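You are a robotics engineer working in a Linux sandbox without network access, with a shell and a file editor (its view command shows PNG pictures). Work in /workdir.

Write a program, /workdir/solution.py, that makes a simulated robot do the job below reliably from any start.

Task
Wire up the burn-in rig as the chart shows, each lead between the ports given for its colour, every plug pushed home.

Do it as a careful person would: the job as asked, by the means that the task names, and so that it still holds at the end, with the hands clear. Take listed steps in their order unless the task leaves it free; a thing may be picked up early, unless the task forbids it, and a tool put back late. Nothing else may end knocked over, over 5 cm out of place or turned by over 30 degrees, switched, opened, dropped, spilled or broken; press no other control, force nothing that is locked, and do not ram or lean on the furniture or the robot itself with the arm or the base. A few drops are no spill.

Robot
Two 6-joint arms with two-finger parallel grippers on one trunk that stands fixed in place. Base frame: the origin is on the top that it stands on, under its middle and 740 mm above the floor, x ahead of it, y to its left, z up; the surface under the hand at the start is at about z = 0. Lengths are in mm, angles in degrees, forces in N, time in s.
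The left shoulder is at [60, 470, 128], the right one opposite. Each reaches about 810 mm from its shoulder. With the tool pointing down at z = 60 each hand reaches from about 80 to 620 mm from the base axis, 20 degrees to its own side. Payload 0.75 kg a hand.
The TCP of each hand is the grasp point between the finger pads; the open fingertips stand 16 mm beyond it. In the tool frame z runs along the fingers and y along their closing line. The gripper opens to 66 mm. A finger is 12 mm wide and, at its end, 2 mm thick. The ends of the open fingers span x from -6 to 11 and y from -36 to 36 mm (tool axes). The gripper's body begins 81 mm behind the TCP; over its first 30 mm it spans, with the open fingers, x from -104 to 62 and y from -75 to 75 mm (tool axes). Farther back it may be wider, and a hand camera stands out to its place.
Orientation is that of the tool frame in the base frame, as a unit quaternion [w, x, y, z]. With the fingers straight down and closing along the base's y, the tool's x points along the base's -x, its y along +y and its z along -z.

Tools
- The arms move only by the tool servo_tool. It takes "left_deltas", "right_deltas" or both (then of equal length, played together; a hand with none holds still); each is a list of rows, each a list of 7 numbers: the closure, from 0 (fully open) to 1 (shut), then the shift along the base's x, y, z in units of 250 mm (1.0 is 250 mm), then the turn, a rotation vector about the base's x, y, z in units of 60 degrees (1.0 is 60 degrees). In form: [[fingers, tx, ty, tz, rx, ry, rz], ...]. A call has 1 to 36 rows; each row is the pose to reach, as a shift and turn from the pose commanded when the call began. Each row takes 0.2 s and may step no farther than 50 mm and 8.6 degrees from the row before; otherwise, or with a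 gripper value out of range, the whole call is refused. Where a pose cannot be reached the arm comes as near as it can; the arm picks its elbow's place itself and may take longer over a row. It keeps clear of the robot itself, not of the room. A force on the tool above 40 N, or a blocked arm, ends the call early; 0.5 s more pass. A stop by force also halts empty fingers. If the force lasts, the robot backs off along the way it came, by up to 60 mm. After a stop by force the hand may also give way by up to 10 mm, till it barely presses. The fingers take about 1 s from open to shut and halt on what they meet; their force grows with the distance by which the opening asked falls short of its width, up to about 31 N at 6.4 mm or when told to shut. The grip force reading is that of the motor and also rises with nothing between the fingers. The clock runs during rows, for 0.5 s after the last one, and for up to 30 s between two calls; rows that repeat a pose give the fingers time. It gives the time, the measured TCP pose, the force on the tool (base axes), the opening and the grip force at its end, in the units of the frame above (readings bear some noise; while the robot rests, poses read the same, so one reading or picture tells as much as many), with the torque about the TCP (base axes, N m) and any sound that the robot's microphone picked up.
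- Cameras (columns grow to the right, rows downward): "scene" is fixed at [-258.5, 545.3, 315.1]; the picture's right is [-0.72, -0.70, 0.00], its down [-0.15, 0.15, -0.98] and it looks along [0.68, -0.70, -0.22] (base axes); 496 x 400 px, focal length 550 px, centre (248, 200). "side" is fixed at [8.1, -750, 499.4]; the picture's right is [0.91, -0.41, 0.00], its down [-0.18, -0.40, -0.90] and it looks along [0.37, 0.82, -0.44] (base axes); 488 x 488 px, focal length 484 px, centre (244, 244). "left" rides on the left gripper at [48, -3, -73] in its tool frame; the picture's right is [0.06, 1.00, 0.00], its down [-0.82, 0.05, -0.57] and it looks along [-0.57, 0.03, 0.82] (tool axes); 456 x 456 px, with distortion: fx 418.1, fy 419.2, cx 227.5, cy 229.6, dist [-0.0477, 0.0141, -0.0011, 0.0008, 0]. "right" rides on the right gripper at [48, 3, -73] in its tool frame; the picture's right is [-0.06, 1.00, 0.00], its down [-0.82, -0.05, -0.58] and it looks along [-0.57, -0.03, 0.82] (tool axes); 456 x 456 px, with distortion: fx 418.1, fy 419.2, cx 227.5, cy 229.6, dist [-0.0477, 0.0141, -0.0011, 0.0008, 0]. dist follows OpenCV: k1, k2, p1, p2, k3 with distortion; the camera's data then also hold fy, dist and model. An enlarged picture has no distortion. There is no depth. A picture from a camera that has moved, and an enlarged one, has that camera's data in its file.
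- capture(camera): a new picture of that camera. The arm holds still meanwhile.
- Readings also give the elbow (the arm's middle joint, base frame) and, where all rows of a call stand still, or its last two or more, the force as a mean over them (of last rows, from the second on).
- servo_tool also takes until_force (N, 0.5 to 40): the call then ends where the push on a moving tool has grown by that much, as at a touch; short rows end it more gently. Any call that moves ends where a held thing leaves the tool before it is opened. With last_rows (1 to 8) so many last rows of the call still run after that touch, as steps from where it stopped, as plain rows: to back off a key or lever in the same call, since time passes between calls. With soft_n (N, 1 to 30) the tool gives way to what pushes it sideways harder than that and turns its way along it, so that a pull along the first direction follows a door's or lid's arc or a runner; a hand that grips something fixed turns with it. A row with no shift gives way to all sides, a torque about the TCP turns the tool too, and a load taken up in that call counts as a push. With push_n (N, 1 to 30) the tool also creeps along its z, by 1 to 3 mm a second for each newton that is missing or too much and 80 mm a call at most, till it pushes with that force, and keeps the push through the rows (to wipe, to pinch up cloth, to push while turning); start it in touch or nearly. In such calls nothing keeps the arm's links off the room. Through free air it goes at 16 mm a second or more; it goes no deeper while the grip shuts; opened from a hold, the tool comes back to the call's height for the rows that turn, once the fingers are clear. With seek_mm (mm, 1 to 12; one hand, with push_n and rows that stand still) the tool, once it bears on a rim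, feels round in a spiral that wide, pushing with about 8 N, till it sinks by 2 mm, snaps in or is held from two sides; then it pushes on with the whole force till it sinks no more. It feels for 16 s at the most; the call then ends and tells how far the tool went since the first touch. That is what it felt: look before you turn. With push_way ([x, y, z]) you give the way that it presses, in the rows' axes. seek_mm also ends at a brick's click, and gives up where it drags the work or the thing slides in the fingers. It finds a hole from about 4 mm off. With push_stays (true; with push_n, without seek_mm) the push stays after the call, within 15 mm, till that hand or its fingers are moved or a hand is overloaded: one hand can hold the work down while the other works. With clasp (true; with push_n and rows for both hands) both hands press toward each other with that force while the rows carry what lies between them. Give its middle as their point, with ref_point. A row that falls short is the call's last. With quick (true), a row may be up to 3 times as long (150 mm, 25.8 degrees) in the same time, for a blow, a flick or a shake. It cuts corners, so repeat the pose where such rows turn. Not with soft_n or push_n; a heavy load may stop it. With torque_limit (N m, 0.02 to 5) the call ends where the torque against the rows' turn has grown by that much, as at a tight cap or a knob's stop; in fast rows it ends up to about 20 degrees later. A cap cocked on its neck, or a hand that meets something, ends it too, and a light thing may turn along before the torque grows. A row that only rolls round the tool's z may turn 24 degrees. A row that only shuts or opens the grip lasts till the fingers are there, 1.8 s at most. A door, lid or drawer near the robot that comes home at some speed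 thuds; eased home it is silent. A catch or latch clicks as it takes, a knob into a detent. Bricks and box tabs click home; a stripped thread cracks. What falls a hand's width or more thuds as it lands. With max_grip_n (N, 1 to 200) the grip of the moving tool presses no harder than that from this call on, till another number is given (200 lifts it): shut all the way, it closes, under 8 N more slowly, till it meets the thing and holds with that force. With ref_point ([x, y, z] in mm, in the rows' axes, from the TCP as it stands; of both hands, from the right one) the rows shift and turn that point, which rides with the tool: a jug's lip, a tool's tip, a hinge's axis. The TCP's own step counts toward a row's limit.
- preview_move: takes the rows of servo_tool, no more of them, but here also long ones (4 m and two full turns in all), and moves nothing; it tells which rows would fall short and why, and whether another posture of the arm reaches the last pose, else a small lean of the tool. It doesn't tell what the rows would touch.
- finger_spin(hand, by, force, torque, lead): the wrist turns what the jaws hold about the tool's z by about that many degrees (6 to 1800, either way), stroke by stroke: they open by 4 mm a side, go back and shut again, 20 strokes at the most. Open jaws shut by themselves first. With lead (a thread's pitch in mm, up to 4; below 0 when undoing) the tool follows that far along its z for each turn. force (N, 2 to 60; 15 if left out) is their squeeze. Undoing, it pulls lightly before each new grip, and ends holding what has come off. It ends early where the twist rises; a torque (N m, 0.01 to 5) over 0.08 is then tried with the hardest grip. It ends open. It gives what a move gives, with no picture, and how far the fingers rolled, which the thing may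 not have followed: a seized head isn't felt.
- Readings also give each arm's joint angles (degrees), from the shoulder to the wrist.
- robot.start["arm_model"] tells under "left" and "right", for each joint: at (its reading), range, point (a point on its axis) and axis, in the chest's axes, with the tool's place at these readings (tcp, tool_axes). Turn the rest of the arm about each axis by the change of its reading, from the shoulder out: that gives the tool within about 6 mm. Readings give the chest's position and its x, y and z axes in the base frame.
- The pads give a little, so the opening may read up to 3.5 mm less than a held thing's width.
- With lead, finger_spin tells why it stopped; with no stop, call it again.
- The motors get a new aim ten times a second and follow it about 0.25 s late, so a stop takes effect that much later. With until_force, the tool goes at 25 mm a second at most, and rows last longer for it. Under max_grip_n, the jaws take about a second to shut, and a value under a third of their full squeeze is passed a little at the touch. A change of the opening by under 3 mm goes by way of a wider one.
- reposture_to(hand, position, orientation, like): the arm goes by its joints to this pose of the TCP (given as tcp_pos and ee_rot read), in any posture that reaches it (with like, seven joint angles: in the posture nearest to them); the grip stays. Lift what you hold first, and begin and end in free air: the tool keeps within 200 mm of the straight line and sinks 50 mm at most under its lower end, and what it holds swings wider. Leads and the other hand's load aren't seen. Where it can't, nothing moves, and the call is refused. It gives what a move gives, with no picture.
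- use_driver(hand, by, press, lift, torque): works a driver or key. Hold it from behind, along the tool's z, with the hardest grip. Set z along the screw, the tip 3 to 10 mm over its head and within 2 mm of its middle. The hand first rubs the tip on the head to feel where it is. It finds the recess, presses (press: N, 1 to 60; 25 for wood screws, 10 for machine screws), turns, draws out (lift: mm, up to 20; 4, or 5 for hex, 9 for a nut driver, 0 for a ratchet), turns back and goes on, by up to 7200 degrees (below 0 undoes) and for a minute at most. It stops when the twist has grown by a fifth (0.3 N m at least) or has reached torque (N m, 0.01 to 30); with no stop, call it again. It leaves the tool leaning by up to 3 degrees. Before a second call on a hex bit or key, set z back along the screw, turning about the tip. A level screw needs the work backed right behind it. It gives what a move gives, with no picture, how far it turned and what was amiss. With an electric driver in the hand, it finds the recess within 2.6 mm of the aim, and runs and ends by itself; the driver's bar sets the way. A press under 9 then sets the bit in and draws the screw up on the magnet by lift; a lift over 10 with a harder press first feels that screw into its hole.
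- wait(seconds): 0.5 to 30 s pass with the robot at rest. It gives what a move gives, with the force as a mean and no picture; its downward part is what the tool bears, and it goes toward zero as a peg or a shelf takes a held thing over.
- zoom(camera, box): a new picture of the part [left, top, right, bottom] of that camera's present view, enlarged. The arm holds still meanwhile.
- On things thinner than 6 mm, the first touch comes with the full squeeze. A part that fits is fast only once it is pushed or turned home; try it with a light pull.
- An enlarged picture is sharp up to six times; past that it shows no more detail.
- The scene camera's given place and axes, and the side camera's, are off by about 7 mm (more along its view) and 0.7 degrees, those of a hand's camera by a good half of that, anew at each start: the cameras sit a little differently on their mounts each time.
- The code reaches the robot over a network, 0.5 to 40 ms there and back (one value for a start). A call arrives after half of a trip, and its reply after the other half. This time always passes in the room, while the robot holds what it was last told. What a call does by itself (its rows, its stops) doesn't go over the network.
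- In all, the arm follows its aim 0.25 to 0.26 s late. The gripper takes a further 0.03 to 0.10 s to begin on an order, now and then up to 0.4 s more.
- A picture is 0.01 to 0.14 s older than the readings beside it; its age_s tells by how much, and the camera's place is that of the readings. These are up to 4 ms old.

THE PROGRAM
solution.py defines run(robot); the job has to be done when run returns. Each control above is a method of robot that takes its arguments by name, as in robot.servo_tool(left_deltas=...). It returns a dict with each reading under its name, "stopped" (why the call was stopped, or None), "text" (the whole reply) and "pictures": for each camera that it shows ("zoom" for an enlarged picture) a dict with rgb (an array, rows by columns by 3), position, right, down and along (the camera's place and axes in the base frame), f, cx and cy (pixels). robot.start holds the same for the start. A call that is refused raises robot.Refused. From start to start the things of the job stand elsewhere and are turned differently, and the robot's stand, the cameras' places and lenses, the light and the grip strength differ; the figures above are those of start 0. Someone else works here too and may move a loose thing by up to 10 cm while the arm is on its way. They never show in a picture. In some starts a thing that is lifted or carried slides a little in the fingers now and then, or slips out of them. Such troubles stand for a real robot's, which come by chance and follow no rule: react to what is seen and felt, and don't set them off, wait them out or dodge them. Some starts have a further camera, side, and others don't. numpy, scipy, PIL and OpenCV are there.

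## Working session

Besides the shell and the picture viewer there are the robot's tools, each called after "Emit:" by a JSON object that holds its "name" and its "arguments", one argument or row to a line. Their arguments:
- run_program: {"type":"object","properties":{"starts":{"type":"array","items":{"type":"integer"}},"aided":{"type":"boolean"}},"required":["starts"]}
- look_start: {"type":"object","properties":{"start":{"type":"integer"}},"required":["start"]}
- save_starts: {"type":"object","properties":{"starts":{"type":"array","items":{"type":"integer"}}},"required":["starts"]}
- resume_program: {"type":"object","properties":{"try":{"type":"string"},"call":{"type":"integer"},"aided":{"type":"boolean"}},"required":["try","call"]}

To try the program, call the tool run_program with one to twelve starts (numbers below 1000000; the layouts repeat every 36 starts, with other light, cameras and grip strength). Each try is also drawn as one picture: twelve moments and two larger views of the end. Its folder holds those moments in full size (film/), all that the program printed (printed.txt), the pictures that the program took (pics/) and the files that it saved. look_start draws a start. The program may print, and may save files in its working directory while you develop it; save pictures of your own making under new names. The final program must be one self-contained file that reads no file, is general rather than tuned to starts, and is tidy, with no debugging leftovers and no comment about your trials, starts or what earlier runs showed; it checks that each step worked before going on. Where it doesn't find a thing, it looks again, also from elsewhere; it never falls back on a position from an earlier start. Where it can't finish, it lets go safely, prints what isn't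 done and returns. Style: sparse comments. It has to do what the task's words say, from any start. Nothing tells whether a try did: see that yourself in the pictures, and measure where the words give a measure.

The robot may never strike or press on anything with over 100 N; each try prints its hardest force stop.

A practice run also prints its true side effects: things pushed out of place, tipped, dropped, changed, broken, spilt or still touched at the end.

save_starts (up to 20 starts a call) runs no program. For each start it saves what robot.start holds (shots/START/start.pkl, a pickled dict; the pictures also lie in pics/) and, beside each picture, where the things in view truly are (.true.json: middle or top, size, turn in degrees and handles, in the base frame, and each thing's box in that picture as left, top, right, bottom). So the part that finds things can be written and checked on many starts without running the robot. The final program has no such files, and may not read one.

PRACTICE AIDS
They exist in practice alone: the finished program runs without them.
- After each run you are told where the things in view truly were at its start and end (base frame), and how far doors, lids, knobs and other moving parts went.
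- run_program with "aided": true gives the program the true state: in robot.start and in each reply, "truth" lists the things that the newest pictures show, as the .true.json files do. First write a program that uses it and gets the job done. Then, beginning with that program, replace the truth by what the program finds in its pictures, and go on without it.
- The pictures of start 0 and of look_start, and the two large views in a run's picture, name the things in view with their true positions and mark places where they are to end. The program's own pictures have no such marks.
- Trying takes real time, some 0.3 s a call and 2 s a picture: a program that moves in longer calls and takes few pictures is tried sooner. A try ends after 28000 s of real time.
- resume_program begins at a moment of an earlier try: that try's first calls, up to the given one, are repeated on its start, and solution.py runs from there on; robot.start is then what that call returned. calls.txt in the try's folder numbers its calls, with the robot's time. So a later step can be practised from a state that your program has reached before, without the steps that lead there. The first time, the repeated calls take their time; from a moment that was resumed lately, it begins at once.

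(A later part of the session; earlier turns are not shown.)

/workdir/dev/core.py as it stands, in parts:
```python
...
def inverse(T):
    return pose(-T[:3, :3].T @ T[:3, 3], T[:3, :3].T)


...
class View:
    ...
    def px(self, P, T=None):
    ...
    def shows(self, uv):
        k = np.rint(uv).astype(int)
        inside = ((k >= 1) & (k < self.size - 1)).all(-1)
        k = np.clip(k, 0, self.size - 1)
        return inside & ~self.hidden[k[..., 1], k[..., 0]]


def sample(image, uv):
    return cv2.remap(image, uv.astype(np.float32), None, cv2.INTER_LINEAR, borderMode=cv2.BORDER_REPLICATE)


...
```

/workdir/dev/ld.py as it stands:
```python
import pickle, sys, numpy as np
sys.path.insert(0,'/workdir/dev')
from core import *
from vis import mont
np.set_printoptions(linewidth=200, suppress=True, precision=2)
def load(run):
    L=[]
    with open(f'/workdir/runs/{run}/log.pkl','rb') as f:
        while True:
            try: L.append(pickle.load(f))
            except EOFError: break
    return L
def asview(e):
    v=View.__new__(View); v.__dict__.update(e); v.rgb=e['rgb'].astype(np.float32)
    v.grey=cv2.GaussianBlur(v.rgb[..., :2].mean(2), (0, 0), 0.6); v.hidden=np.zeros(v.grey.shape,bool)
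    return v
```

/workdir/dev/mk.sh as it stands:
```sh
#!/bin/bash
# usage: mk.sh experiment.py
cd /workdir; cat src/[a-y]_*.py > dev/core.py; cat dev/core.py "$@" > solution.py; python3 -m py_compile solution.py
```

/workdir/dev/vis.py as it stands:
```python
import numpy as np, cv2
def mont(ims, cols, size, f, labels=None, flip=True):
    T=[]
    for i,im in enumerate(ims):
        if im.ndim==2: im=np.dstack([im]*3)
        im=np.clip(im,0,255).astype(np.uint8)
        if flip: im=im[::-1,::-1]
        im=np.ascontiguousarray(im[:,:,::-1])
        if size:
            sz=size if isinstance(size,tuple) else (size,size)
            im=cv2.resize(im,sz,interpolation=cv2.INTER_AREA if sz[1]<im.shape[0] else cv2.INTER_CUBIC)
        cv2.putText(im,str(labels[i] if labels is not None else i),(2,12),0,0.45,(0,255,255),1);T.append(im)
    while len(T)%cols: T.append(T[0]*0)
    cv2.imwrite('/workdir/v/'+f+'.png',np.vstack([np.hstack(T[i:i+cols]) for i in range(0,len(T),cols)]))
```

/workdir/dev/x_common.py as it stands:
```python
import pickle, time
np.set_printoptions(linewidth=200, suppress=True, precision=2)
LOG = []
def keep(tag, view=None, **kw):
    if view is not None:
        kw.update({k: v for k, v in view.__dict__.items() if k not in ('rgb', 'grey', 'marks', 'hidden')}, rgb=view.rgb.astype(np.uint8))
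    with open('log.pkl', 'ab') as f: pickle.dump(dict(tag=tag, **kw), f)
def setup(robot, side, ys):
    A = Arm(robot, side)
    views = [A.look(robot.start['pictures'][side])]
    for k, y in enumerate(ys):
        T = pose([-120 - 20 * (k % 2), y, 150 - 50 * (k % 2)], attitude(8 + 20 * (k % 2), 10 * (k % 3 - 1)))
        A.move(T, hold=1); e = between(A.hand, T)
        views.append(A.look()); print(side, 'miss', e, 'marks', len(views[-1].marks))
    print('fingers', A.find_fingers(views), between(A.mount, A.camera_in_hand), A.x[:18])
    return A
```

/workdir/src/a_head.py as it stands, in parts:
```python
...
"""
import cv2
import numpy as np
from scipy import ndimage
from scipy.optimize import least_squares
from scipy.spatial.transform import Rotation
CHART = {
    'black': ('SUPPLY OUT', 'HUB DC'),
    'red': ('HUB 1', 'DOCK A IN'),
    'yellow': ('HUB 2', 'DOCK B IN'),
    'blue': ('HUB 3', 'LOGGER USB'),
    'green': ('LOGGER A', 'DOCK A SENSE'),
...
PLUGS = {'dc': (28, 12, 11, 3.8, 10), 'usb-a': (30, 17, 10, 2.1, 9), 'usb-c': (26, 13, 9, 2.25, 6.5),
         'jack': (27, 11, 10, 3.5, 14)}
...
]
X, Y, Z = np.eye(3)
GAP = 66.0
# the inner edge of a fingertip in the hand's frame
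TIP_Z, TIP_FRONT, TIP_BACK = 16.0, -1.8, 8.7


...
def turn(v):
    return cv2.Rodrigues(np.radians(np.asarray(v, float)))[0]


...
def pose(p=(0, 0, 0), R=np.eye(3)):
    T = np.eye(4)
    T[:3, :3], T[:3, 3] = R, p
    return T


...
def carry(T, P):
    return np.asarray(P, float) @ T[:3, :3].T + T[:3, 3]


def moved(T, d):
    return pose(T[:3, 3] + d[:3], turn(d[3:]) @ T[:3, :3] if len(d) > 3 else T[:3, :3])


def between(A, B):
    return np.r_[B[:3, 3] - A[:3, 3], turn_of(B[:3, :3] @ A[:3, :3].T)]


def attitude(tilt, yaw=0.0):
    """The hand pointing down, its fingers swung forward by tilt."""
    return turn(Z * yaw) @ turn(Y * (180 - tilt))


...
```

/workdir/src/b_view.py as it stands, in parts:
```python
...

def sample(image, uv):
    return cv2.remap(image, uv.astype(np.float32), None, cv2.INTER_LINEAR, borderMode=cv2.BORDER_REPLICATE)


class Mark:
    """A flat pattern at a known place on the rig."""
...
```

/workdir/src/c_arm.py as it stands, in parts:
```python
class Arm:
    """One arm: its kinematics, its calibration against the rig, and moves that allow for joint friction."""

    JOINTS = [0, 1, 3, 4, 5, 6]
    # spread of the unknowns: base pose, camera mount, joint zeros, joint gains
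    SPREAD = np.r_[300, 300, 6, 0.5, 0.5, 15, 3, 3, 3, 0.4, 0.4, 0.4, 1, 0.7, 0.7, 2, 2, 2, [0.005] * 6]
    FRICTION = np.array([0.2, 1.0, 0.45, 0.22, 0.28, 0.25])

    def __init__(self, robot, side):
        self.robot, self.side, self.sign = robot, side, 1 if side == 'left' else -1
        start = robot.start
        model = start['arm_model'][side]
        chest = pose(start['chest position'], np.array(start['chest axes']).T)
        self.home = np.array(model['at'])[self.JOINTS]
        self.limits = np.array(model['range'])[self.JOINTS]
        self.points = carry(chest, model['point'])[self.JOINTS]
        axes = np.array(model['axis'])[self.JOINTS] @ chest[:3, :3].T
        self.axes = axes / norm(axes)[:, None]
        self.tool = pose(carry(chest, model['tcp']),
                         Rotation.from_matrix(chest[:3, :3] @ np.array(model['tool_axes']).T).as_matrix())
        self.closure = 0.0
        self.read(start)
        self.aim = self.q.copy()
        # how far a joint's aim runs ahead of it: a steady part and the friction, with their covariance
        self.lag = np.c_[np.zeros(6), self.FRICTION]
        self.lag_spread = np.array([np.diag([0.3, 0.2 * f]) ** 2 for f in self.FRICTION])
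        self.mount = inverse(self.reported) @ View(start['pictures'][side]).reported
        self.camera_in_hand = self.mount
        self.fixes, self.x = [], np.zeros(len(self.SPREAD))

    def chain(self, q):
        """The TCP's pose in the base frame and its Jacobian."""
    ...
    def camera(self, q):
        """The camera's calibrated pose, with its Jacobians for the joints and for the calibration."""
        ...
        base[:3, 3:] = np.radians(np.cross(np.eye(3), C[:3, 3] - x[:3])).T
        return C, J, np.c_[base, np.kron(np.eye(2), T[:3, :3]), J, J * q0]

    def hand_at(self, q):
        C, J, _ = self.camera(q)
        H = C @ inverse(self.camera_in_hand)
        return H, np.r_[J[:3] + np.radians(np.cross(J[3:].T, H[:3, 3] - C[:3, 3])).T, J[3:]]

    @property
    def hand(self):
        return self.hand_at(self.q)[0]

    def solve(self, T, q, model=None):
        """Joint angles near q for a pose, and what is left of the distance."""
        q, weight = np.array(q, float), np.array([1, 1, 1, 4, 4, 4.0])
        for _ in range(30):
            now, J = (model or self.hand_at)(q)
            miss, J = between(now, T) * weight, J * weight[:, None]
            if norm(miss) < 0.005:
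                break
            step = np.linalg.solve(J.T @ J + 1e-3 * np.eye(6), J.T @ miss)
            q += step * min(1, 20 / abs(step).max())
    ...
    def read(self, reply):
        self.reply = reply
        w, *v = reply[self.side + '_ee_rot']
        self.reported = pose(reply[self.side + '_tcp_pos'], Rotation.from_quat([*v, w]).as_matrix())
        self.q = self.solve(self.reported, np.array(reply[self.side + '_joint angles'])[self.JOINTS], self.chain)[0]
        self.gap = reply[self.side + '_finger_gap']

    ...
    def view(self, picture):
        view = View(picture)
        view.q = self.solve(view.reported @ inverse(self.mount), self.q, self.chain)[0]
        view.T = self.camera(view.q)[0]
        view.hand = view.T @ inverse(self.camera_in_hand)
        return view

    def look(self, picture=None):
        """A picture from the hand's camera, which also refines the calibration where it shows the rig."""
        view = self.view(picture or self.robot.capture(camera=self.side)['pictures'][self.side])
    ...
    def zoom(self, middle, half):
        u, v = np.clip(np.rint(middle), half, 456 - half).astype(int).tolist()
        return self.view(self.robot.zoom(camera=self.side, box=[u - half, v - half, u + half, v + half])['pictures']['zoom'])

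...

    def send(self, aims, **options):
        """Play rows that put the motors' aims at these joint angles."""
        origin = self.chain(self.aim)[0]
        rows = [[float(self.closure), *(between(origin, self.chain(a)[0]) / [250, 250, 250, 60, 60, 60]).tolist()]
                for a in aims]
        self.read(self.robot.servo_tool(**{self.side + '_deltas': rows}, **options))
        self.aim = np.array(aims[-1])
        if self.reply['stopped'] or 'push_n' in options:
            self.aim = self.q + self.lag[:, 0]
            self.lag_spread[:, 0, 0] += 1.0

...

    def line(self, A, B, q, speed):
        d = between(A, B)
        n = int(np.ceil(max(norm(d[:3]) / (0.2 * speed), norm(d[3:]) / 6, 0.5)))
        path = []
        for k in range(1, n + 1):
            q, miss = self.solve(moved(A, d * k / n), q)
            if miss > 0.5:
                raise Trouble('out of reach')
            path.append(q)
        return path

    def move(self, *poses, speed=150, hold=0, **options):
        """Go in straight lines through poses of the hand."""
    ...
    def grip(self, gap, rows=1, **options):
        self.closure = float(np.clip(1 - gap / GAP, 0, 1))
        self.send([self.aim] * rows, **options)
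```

View /workdir/v/z1.png

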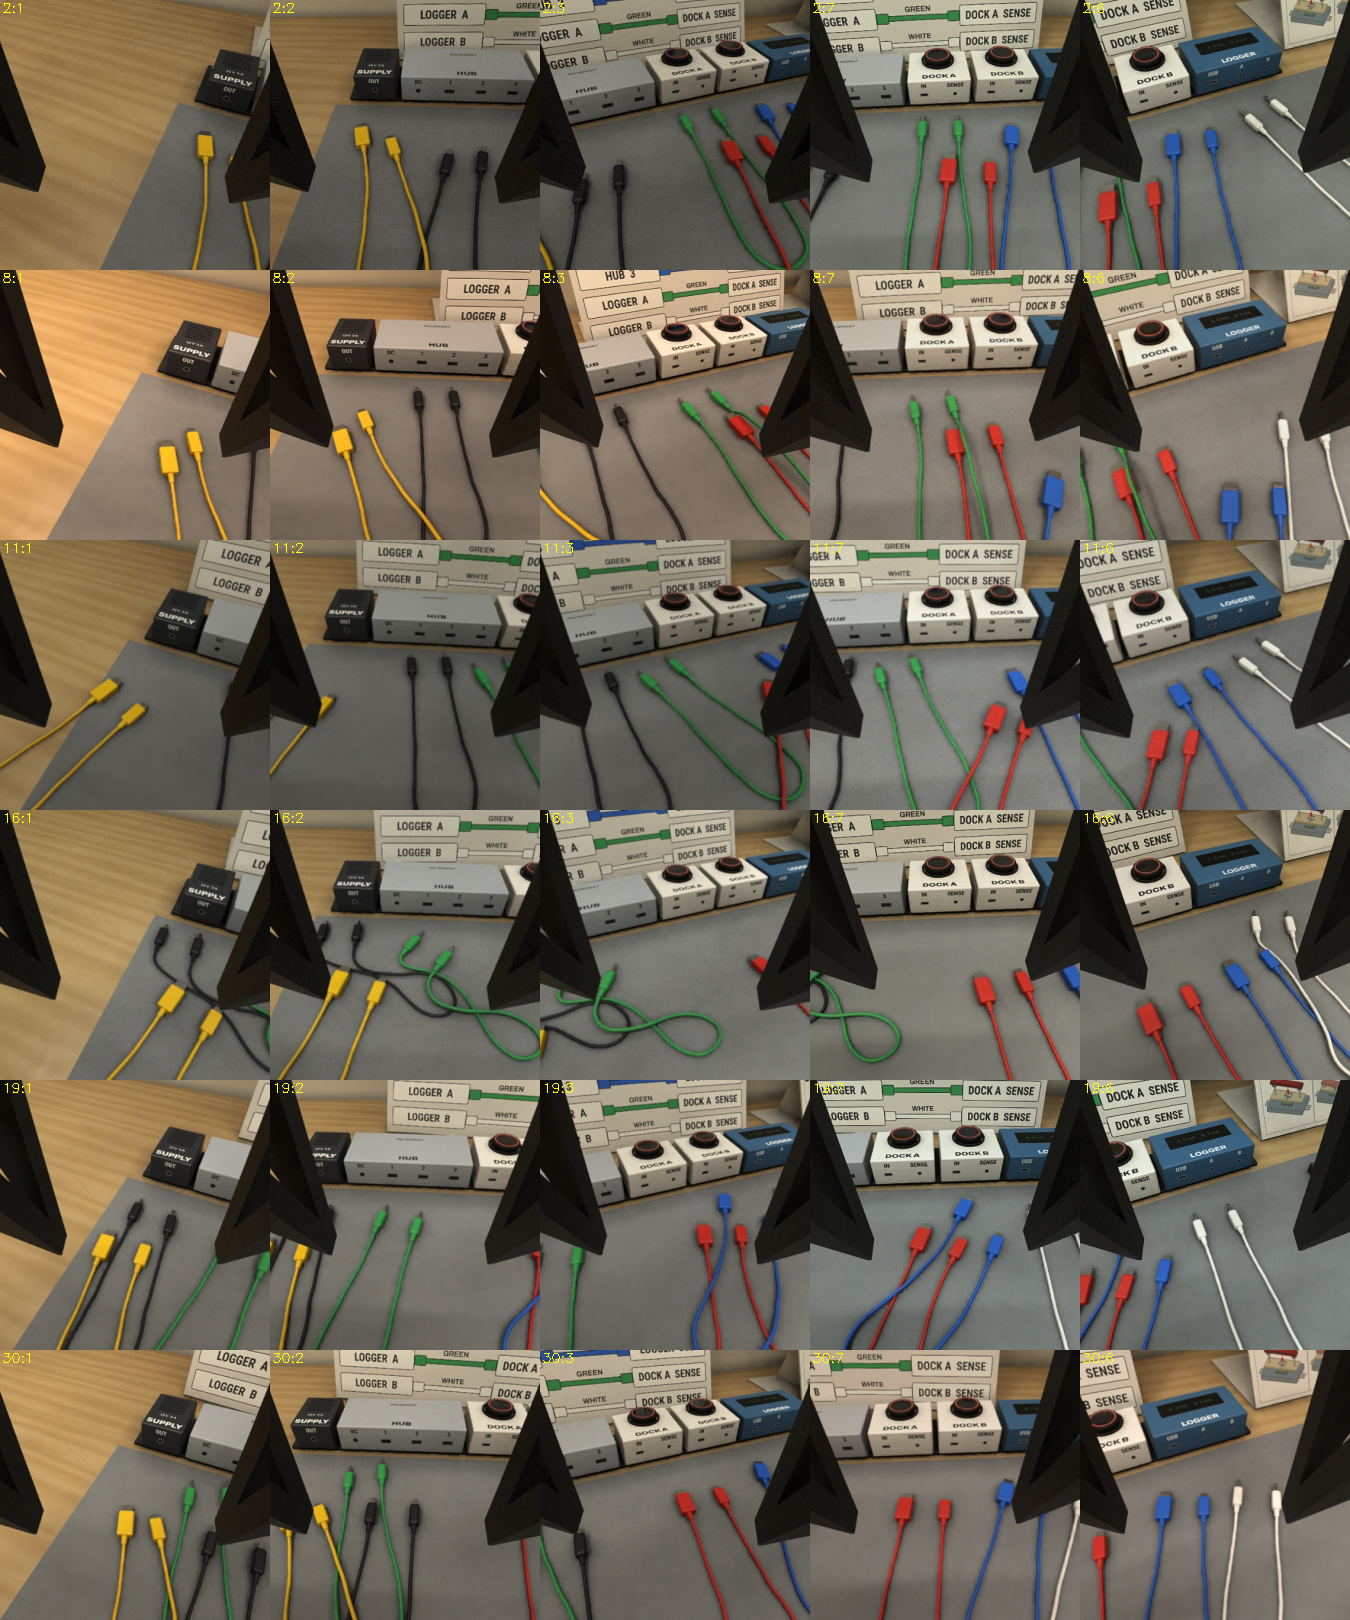

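```bash
cd /workdir && python3 - <<'E'
s=open('src/c_arm.py').read()
a=s.index("    FRICTION = np.array"); b=s.index("    def __init__")
s=s[:a]+'''    # why the arm trails its command: offset of the commanded pose, joint friction, sag, and a rest that drifts
    LAG = np.r_[[0] * 6, 0.17, 0.97, 0.46, 0.19, 0.24, 0.26, 0.28, 0.13, 0.3, [0] * 6]
    LAG_SPREAD = np.r_[2, 2, 3, 1.2, 1, 0.3, 0.04, 0.15, 0.08, 0.05, 0.06, 0.05, 0.05, 0.05, 0.3, [0.05] * 6]

'''+s[b:]
a=s.index("        self.aim = self.q.copy()"); b=s.index("        self.mount =")
s=s[:a]+'''        self.command = moved(self.reported, 8 * Z)
        self.lag, self.lag_spread = self.LAG.copy(), np.diag(self.LAG_SPREAD ** 2)
'''+s[b:]
a=s.index("    def send("); b=s.index("    def line(")
s=s[:a]+'''    def send(self, poses, **options):
        rows = [[float(self.closure), *(between(self.command, T) / [250, 250, 250, 60, 60, 60]).tolist()]
                for T in poses]
        self.read(self.robot.servo_tool(**{self.side + '_deltas': rows}, **options))
        self.command = poses[-1]
        if self.reply['stopped'] or 'push_n' in options:
            self.command = self.aim(self.q, np.zeros(6))
            self.lag_spread[:6, :6] += np.diag([10, 10, 10, 2, 2, 2]) ** 2

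    def lag_terms(self, q, way):
        T, J = self.chain(q)
        lever = np.degrees(J[2] - 100 * np.radians(np.cross(J[3:].T, T[:3, 2])[:, 2])) / 100
        return np.c_[-np.linalg.pinv(J) @ block_diag(np.eye(3), T[:3, :3]), np.diag(way),
                     np.diag(lever)[:, [1, 2, 4]], np.eye(6)]

    def aim(self, q, way):
        """The pose to command for the joints to come to rest at q, sliding in the given ways."""
        return self.chain(q + self.lag_terms(q, way) @ self.lag)[0]

    def follow(self, path, hold=0, learn=True, **options):
        """Run through joint angles, and learn from where the arm ends up."""
        steps = np.diff([self.q, *path], axis=0)
        ways = np.tanh(steps / 0.03)
        aims = [self.aim(q, way) for q, way in zip(path, ways)]
        self.send(aims + aims[-1:] * hold, **options)
        if self.reply['stopped'] or not learn:
            return
        P, H, miss = self.lag_spread, self.lag_terms(path[-1], ways[-1]), path[-1] - self.q
        kept = np.r_[[1] * 15, [np.exp(-0.05 - abs(steps.sum(0)).max() / 20)] * 6]
        P = P * np.outer(kept, kept) + np.diag((1 - kept ** 2) * 0.12 ** 2)
        miss, self.lag = miss + H @ (self.lag * (1 - kept)), self.lag * kept
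        noise = 0.1 + min(0.15, 0.05 * abs(steps[-1]).max()) + self.LAG[6:12] * np.exp(-abs(steps[-2:].sum(0)) / 0.08)
        S = H @ P @ H.T + np.diag(noise ** 2)
        if miss @ np.linalg.solve(S, miss) > 60:
            P[:6, :6] += np.diag([10, 10, 10, 2, 2, 2]) ** 2
            S = H @ P @ H.T + np.diag(noise ** 2)
        gain = np.linalg.solve(S, H @ P).T
        self.lag, self.lag_spread = self.lag + gain @ miss, P - gain @ H @ P
        self.command = pose(self.command[:3, 3] + self.lag[:3], self.command[:3, :3] @ turn(self.lag[3:6]))
        self.lag[:6] = 0

'''+s[b:]
s=s.replace("self.send([self.aim] * rows, **options)","self.send([self.command] * rows, **options)")
s=s.replace('''    @property
    def hand(self):''','''    @property
    def base(self):
        return pose(self.x[:3], turn(self.x[3:6]))

    @property
    def hand(self):''')
open('src/c_arm.py','w').write(s)
s=open('src/a_head.py').read()
s=s.replace("from scipy.optimize","from scipy.linalg import block_diag\nfrom scipy.optimize")
open('src/a_head.py','w').write(s)
E
cat > dev/x4.py <<'E'
def shot(robot, tag):
    keep(tag, rgb=robot.zoom(camera='side', box=[120, 130, 420, 430])['pictures']['zoom']['rgb'])
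    keep(tag, rgb=robot.zoom(camera='scene', box=[60, 80, 380, 400])['pictures']['zoom']['rgb'])
def run(robot):
    B = Arm(robot, 'right'); B.look(robot.start['pictures']['right']); B.move(B.base @ pose([260, -400, 320], attitude(0)))
    A = setup(robot, 'left', (230, 170, 120, 200))
    for kind, x, y, yaw, tilt, low, route in (('dc', -81.2, 209.25, 13.5, 5, 4.0, ((0, 0, 60, 0), (-40, 0, 150, 0), (-80, 0, 260, 0), (-100, 0, 350, 0), (0, 0, 100, 0), (0, 0, 1, 0))), 
                ('usb-a', -72.3, 299.1, -34.8, 25, 4.0, ((0, 0, 30, 0), (0, 100, 30, 35), (0, 200, 30, 35), (0, 100, 30, 125), (0, 100, 1, 125)))):
        l, w, h, r, tip = PLUGS[kind]
        P = pose([x, y, h / 2], turn(Z * yaw))
        R = attitude(tilt)
        G = pose(np.array([-l / 2 - 5, 0, -h / 2 + low]) - R @ [TIP_BACK, 0, TIP_Z], R)
        H = P @ G
        A.closure = 1 - (w + 12) / GAP
        A.move(moved(H, Z * 60), moved(H, Z * 25), hold=1); print('hover', between(A.hand, moved(H, Z * 25)))
        A.move(moved(H, Z * 14), speed=20); print(between(A.hand, moved(H, Z * 14)))
        A.move(H, speed=20); print(between(A.hand, H))
        A.grip(0); print('grip', A.gap, A.reply['left_grip_force'], between(A.hand, H), A.force); 
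        for d in route:
            T = moved(H, [*d[:3], 0, 0, d[3]])
            A.move(T, speed=100, hold=2); print(d, between(A.hand, T), A.gap, A.reply['stopped'])
            shot(robot, str(d)); keep('hand', A.look())
        A.grip(w + 12); A.move(moved(A.hand, Z * 80)); shot(robot, 'free'); keep('hand', A.look())
E
dev/mk.sh dev/x_common.py dev/x4.py
```

```text
(no output)
```

Emit:
{"name": "run_program", "arguments": {
  "starts": [0],
  "aided": true
}}

```text
start 0: the program ran to its end; ended at 52 s after 71 calls; force stops 0; side effects: none; picture: runs/010_start0/film.png
truly, at the start (base frame, mm): black lead middle [270.0, 74.0, 2.0]; black plug middle [379.0, 124.0, 6.0], turned -76.0 degrees; black plug middle [390.0, 79.0, 6.0], turned -76.0 degrees; red lead middle [244.0, -205.0, 2.0]; red plug middle [340.0, -131.0, 5.0], turned -64.0 degrees; red plug middle [361.0, -172.0, 5.0], turned -64.0 degrees; yellow lead middle [280.0, 270.0, 2.0]; yellow plug middle [389.0, 222.0, 5.0], turned -125.0 degrees; yellow plug middle [363.0, 184.0, 5.0], turned -125.0 degrees; blue lead middle [238.0, -278.0, 2.0]; blue plug middle [345.0, -222.0, 5.0], turned -74.0 degrees; blue plug middle [358.0, -266.0, 5.0], turned -74.0 degrees; green lead middle [276.0, -64.0, 2.0]; green plug middle [377.0, 5.0, 5.0], turned -67.0 degrees; green plug middle [395.0, -38.0, 5.0], turned -67.0 degrees; white lead middle [311.0, -340.0, 2.0]
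truly, at the end (base frame, mm): black lead middle [250.0, 131.0, 3.0]; black plug middle [378.0, 125.0, 6.0], turned -98.0 degrees; black plug middle [345.0, 66.0, 6.0], turned -106.0 degrees; red lead middle [244.0, -205.0, 2.0]; red plug middle [340.0, -131.0, 5.0], turned -64.0 degrees; red plug middle [361.0, -172.0, 5.0], turned -64.0 degrees; yellow lead middle [272.0, 271.0, 2.0]; yellow plug middle [384.0, 338.0, 5.0], turned -45.0 degrees; yellow plug middle [365.0, 183.0, 5.0], turned -122.0 degrees; blue lead middle [238.0, -278.0, 2.0]; blue plug middle [345.0, -222.0, 5.0], turned -74.0 degrees; blue plug middle [358.0, -266.0, 5.0], turned -74.0 degrees; green lead middle [276.0, -64.0, 2.0]; green plug middle [377.0, 5.0, 5.0], turned -67.0 degrees; green plug middle [395.0, -38.0, 5.0], turned -67.0 degrees; white lead middle [311.0, -340.0, 2.0]
left miss [ 0.27 -1.16 -1.65  1.21  0.43  0.26] marks 11
left miss [ 0.46  1.79 -1.08  0.55  0.06  0.03] marks 11
left miss [ 0.79 -0.29 -0.23 -0.17  0.29  0.12] marks 11
left miss [ 0.98  1.09 -0.48  0.18 -0.21 -0.38] marks 11
fingers True [ 1.05  1.26  0.17  0.1  -0.2   0.23] [-464.18   85.16   -0.91   -0.18    0.03    0.08    0.45    1.32    0.13    0.17   -0.16    0.06    0.04   -0.12   -0.09    0.84    1.18   -2.11]
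hover [ 0.11 -0.43  0.12 -0.25  0.31  0.17]
[ 0.18 -0.57  1.18 -0.17 -0.25  0.15]
[-1.59 -0.28 -1.2  -0.35  0.2  -0.1 ]
grip 10.8 31.2 [-1.09 -0.58  0.09 -0.47  0.19 -0.11] [ 1.08 -0.91  3.31]
(0, 0, 60, 0) [-0.43 -0.06  0.69 -0.27 -0.08 -0.09] 10.8 None
(-40, 0, 150, 0) [ 0.23 -0.05 -1.52 -0.13  0.14  0.11] 10.8 None
(-80, 0, 260, 0) [-0.18  0.45  0.64 -0.09  0.3  -0.18] 10.8 None
(-100, 0, 350, 0) [ 0.25  0.63  2.75 -0.07 -0.02  0.38] 10.8 None
(0, 0, 100, 0) [ 0.04  0.41 -0.65  0.16  0.04  0.35] 10.8 None
(0, 0, 1, 0) [ 0.38 -0.55 -0.71  0.09  0.01  0.25] 10.8 None
hover [ 0.28 -0.51  0.47  0.12 -0.35 -0.08]
[-0.09 -0.09 -0.02  0.29 -0.16 -0.2 ]
[ 0.49  0.44  0.07 -0.27  0.06  0.12]
grip 16.0 31.1 [ 1.09  0.44  1.07 -0.16  0.03  0.14] [ 0.27 -0.47  3.59]
(0, 0, 30, 0) [ 0.75  0.03 -2.99  0.02  0.28  0.09] 16.0 None
(0, 100, 30, 35) [ 1.12 -0.26 -2.15 -0.04  0.18 -0.07] 16.0 None
(0, 200, 30, 35) [-0.74  0.21 -2.5   0.05  0.7  -0.07] 16.0 None
(0, 100, 30, 125) [ 1.16  0.33  0.37  0.   -0.5  -0.26] 16.0 None
(0, 100, 1, 125) [ 1.11 -0.87  0.4  -0.54 -0.37  0.04] 16.0 None
```

```bash
cd /workdir && cat > /tmp/a.py <<'E'
import sys; sys.path.insert(0,'/workdir/dev')
from ld import *
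L=load('010_start0')
S=[e for e in L if e['tag']!='hand'][1::2]
mont([e['rgb'] for e in S[:12]],4,350,'z1',[e['tag'] for e in S],flip=False)
E
python3 /tmp/a.py
```

```text
(no output)
```

View /workdir/v/z1.png

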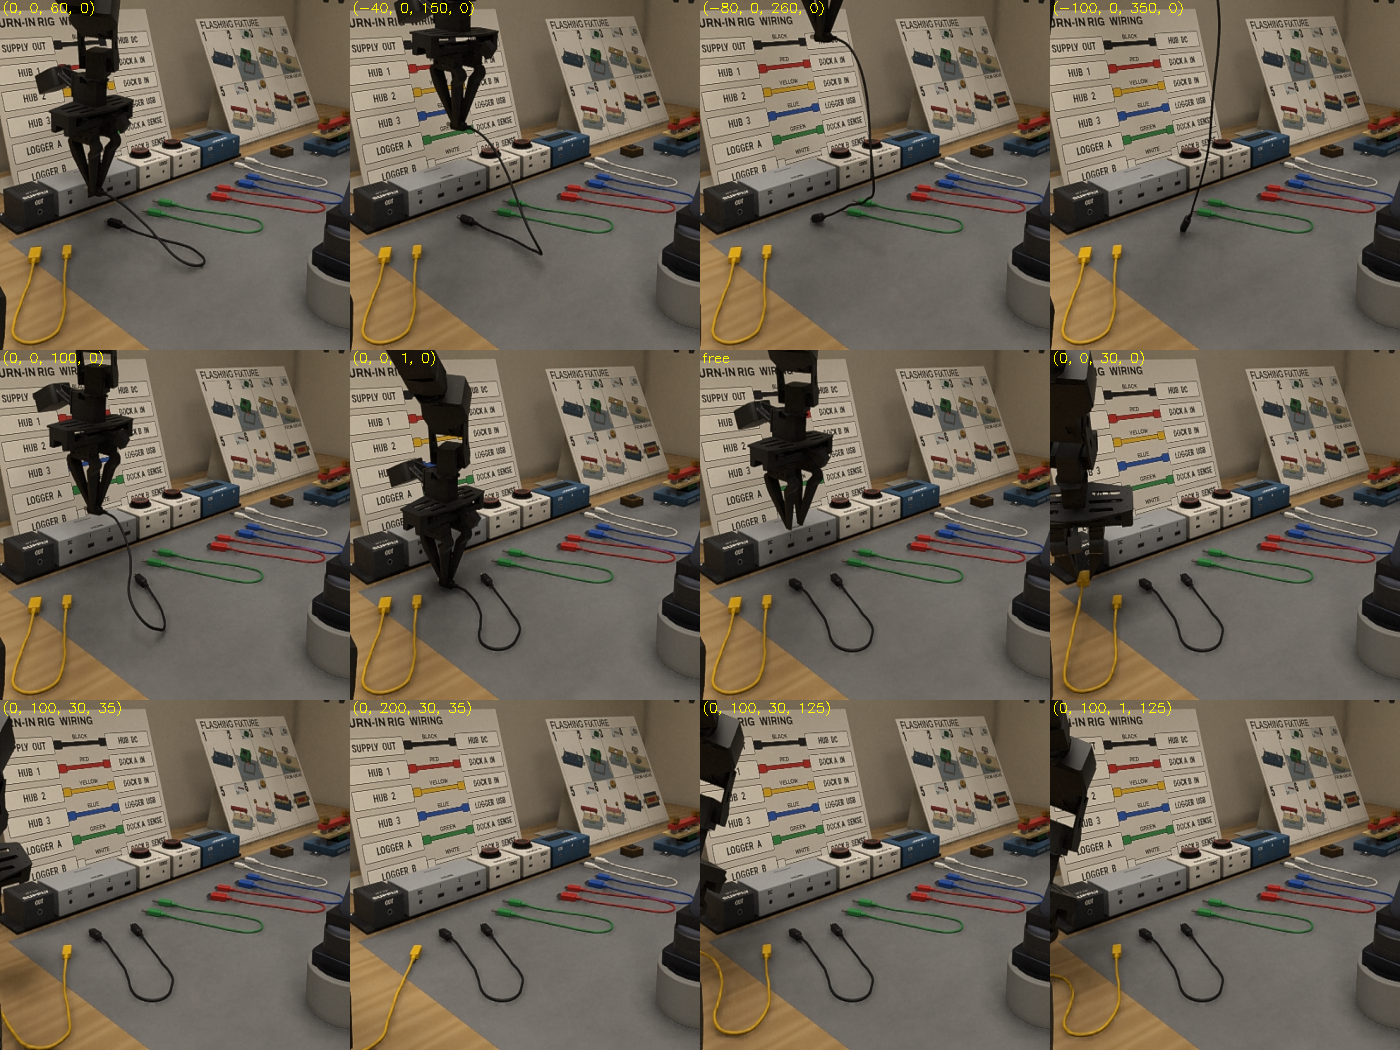

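```bash
cd /workdir && cat > /tmp/a.py <<'E'
import sys; sys.path.insert(0,'/workdir/dev')
from ld import *
L=load('008_start0');M=load('007_start0')
ims=[]
for e,gap in (([e for e in M if e['tag']=='a'][0],66),([e for e in L if e['tag']=='above'][1],29),([e for e in L if e['tag']=='shut'][1],16)):
    v=asview(e);im=cv2.resize(255*(v.rgb/255)**.5,None,fx=2,fy=2)
    C=inverse(v.hand)@v.T
    for s in (-1,1):
        for d in range(0,70,5):
            for col,p in (((255,0,0),[-1.8-.2*d,s*gap/2,16-d]),((0,255,0),[8.7+.1*d,s*gap/2,16-d]),((0,255,255),[8.7+.1*d,s*(gap/2+2+.4*d),16-d])):
                cv2.circle(im,tuple(np.rint(v.px(p,C)*2+.5).astype(int)),3,col,-1)
    ims.append(im)
mont(ims,3,560,'z1')
E
python3 /tmp/a.py
```

```text
(no output)
```

View /workdir/v/z1.png

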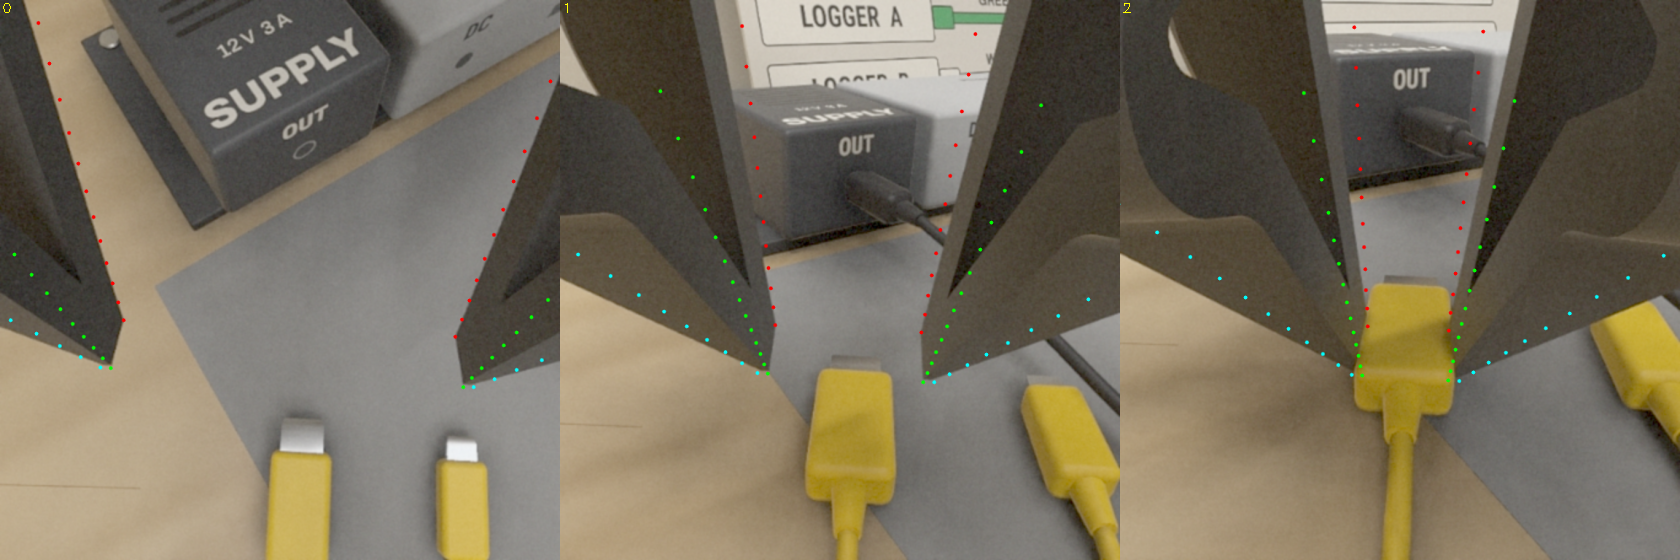

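```bash
cd /workdir && cat > /tmp/a.py <<'E'
import sys; sys.path.insert(0,'/workdir/dev')
from ld import *
from scipy.optimize import minimize
L=load('008_start0');M=load('007_start0')
D=[(asview(e),g) for e,g in (([e for e in M if e['tag']=='a'][0],66),([e for e in L if e['tag']=='above'][1],29),([e for e in L if e['tag']=='shut'][1],16))]
def score(f):
    t=0
    for v,gap in D:
        C=inverse(v.hand)@v.T
        g=cv2.GaussianBlur(np.log(v.grey+5),(0,0),1.5);m=np.hypot(*np.gradient(g))
        for s in (-1,1):
            d=np.arange(2,55.)
            uv=v.px(f(d,s,gap),C);t+=(sample(m,uv[None])[0]*v.shows(uv)).sum()
    return t
print(max((score(lambda d,s,g:np.c_[x0-a*d,0*d+s*g/2,16-d]),x0,a) for x0 in np.arange(-3,0,.3) for a in np.arange(-.1,.3,.01)))
R=sorted((score(lambda d,s,g:np.c_[8.7+b*d,s*(g/2+t+c*d),16-d]),b,t,c) for b in np.arange(0,.4,.02) for t in (0,.5,1,1.5) for c in np.arange(0,.7,.04))
print(np.array(R[-5:]))
E
python3 /tmp/a.py
```

```text
(np.float32(48.1495), np.float64(-1.5000000000000009), np.float64(0.16999999999999985))
[[40.9   0.16  0.5   0.52]
 [41.08  0.18  0.5   0.48]
 [43.48  0.24  0.    0.36]
 [43.66  0.2   0.    0.44]
 [44.65  0.22  0.    0.4 ]]
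```

```bash
cd /workdir && python3 - <<'E'
s=open('src/a_head.py').read()
s=s.replace("""# the inner edge of a fingertip in the hand's frame
TIP_Z, TIP_FRONT, TIP_BACK = 16.0, -1.8, 8.7
""","""# the edge of a fingertip in the hand's frame, and how fast the finger widens and thickens from there
TIP_Z, TIP_FRONT, TIP_BACK = 16.0, -1.8, 8.7
WIDENING, THICKENING = 0.19, 0.47
""")
s=s.replace("X, Y, Z = np.eye(3)","COLOURS = list(CHART)\nX, Y, Z = np.eye(3)")
s+='''def ramp(x, low, high):
    return np.clip((x - low) / (high - low), 0, 1)


'''
open('src/a_head.py','w').write(s)
s=open('src/b_view.py').read()
s=s.replace('''

def sample(image, uv):
    return cv2.remap(image, uv.astype(np.float32), None, cv2.INTER_LINEAR, borderMode=cv2.BORDER_REPLICATE)
''','''
    def covered(self, P, margin=0):
        """The pixels behind the convex hull of some points."""
        mask = np.zeros(self.grey.shape, np.uint8)
        hull = cv2.convexHull(np.rint(self.px(P)).astype(np.int32))
        cv2.fillConvexPoly(mask, hull, 1)
        cv2.polylines(mask, [hull], True, 1, 1 + 2 * int(margin))
        return mask > 0

    def hide_fingers(self, gap):
        for side in (-1, 1):
            finger = [[x, side * (gap / 2 + y), TIP_Z - d] for d in (0, 70) for y in (0, 0.4 + THICKENING * d)
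                      for x in (TIP_FRONT - WIDENING * d, TIP_BACK + WIDENING * d)]
            self.hidden |= self.covered(carry(self.hand, finger), 5)

    @cached_property
    def balanced(self):
        """The picture in units of the mat's grey."""
        uv = self.px(MAT)
        seen = sample(self.rgb, uv[self.shows(uv)]) if self.shows(uv).sum() > 30 else self.rgb[~self.hidden]
        grey = seen[np.ptp(seen, axis=1) <= np.percentile(np.ptp(seen, axis=1), 70)]
        return self.rgb / np.maximum(np.percentile(grey, 60, axis=0), 10).astype(np.float32)

    @cached_property
    def paints(self):
        """For each lead, how much each pixel looks like it."""
        image = cv2.GaussianBlur(self.balanced, (0, 0), 0.7)
        r, g, b = cv2.split(image)
        top, low = image.max(2), image.min(2)
        tint = (top - low) / (top + 0.3)
        mat = ((tint < 0.1) & (abs(g - 1) < 0.4) & ~self.hidden).astype(np.float32)
        light = (cv2.blur(g * mat, (91, 91)) + 0.02) / (cv2.blur(mat, (91, 91)) + 0.02)

        def over(p, q):
            return (p - q) / (p + q + 0.3)

        paints = {'black': ramp(top / light, 0.6, 0.4) * ramp(tint, 0.3, 0.2),
                  'red': ramp(over(r, g), 0.17, 0.35) * ramp(over(r, g) - over(g, b), -0.05, 0.1),
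                  'yellow': ramp(over(g, b), 0.23, 0.43) * ramp(over(r, g), -0.08, 0),
                  'blue': ramp(over(b, g), 0.08, 0.24),
                  'green': ramp(over(g, np.maximum(r, b)), 0.05, 0.2),
                  'white': ramp(low / light, 1.15, 1.45) * ramp(tint, 0.27, 0.19)}
        return {colour: paint * ~self.hidden for colour, paint in paints.items()}


def sample(image, uv):
    uv = np.asarray(uv, np.float32)
    flat = uv.reshape(-1, 2)
    sheet = np.resize(flat, (len(flat) // 1000 + 1, 1000, 2))
    values = cv2.remap(image, sheet, None, cv2.INTER_LINEAR, borderMode=cv2.BORDER_REPLICATE)
    return values.reshape(-1, *image.shape[2:])[:len(flat)].reshape(uv.shape[:-1] + image.shape[2:])
''')
open('src/b_view.py','w').write(s)
s=open('src/a_head.py').read()
s=s.replace('import cv2\n','from functools import cached_property\n\nimport cv2\n')
s+='''def lattice(*axes):
    return np.stack(np.meshgrid(*axes, indexing='ij'), -1).astype(float)


MAT = lattice(np.arange(-300, -25, 4), np.arange(-400, 270, 4), [0]).reshape(-1, 3)


'''
open('src/a_head.py','w').write(s)
s=open('src/c_arm.py').read()
s=s.replace('''        view.T = self.camera(view.q)[0]
        view.hand = view.T @ inverse(self.camera_in_hand)
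        return view

    def look''','''        view.T = self.camera(view.q)[0]
        view.hand = view.T @ inverse(self.camera_in_hand)
        view.hide_fingers(self.gap)
        return view

    def look''')
open('src/c_arm.py','w').write(s)
E
dev/mk.sh; cat >> dev/ld.py <<'E'
RGB=dict(black=(0,0,0),red=(255,0,0),yellow=(255,220,0),blue=(0,60,255),green=(0,200,0),white=(255,255,255))
def painted(v):
    im=np.full(v.rgb.shape,128.)
    for c,p in v.paints.items(): im+=p[...,None]*(np.array(RGB[c])-128)
    im[v.hidden]=(90,60,90)
    return im
def opened(e):
    v=asview(e);v.hide_fingers(e.get('gap',66));return v
E
cat > /tmp/a.py <<'E'
import sys; sys.path.insert(0,'/workdir/dev')
from ld import *
ims=[];lab=[]
for s,ks in ((2,(4,20)),(8,(10,16)),(11,(7,1)),(16,(8,21)),(19,(12,13)),(30,(9,6))):
    L=load(f'009_start{s}')
    S=[e for e in L if e['tag']=='near']
    for k in ks:
        v=opened(S[min(k,len(S)-1)]);ims+=[v.rgb,painted(v)];lab+=[f'{s}:{k}']*2
mont(ims,6,260,'z1',lab)
E
python3 /tmp/a.py
```

```text
(no output)
```

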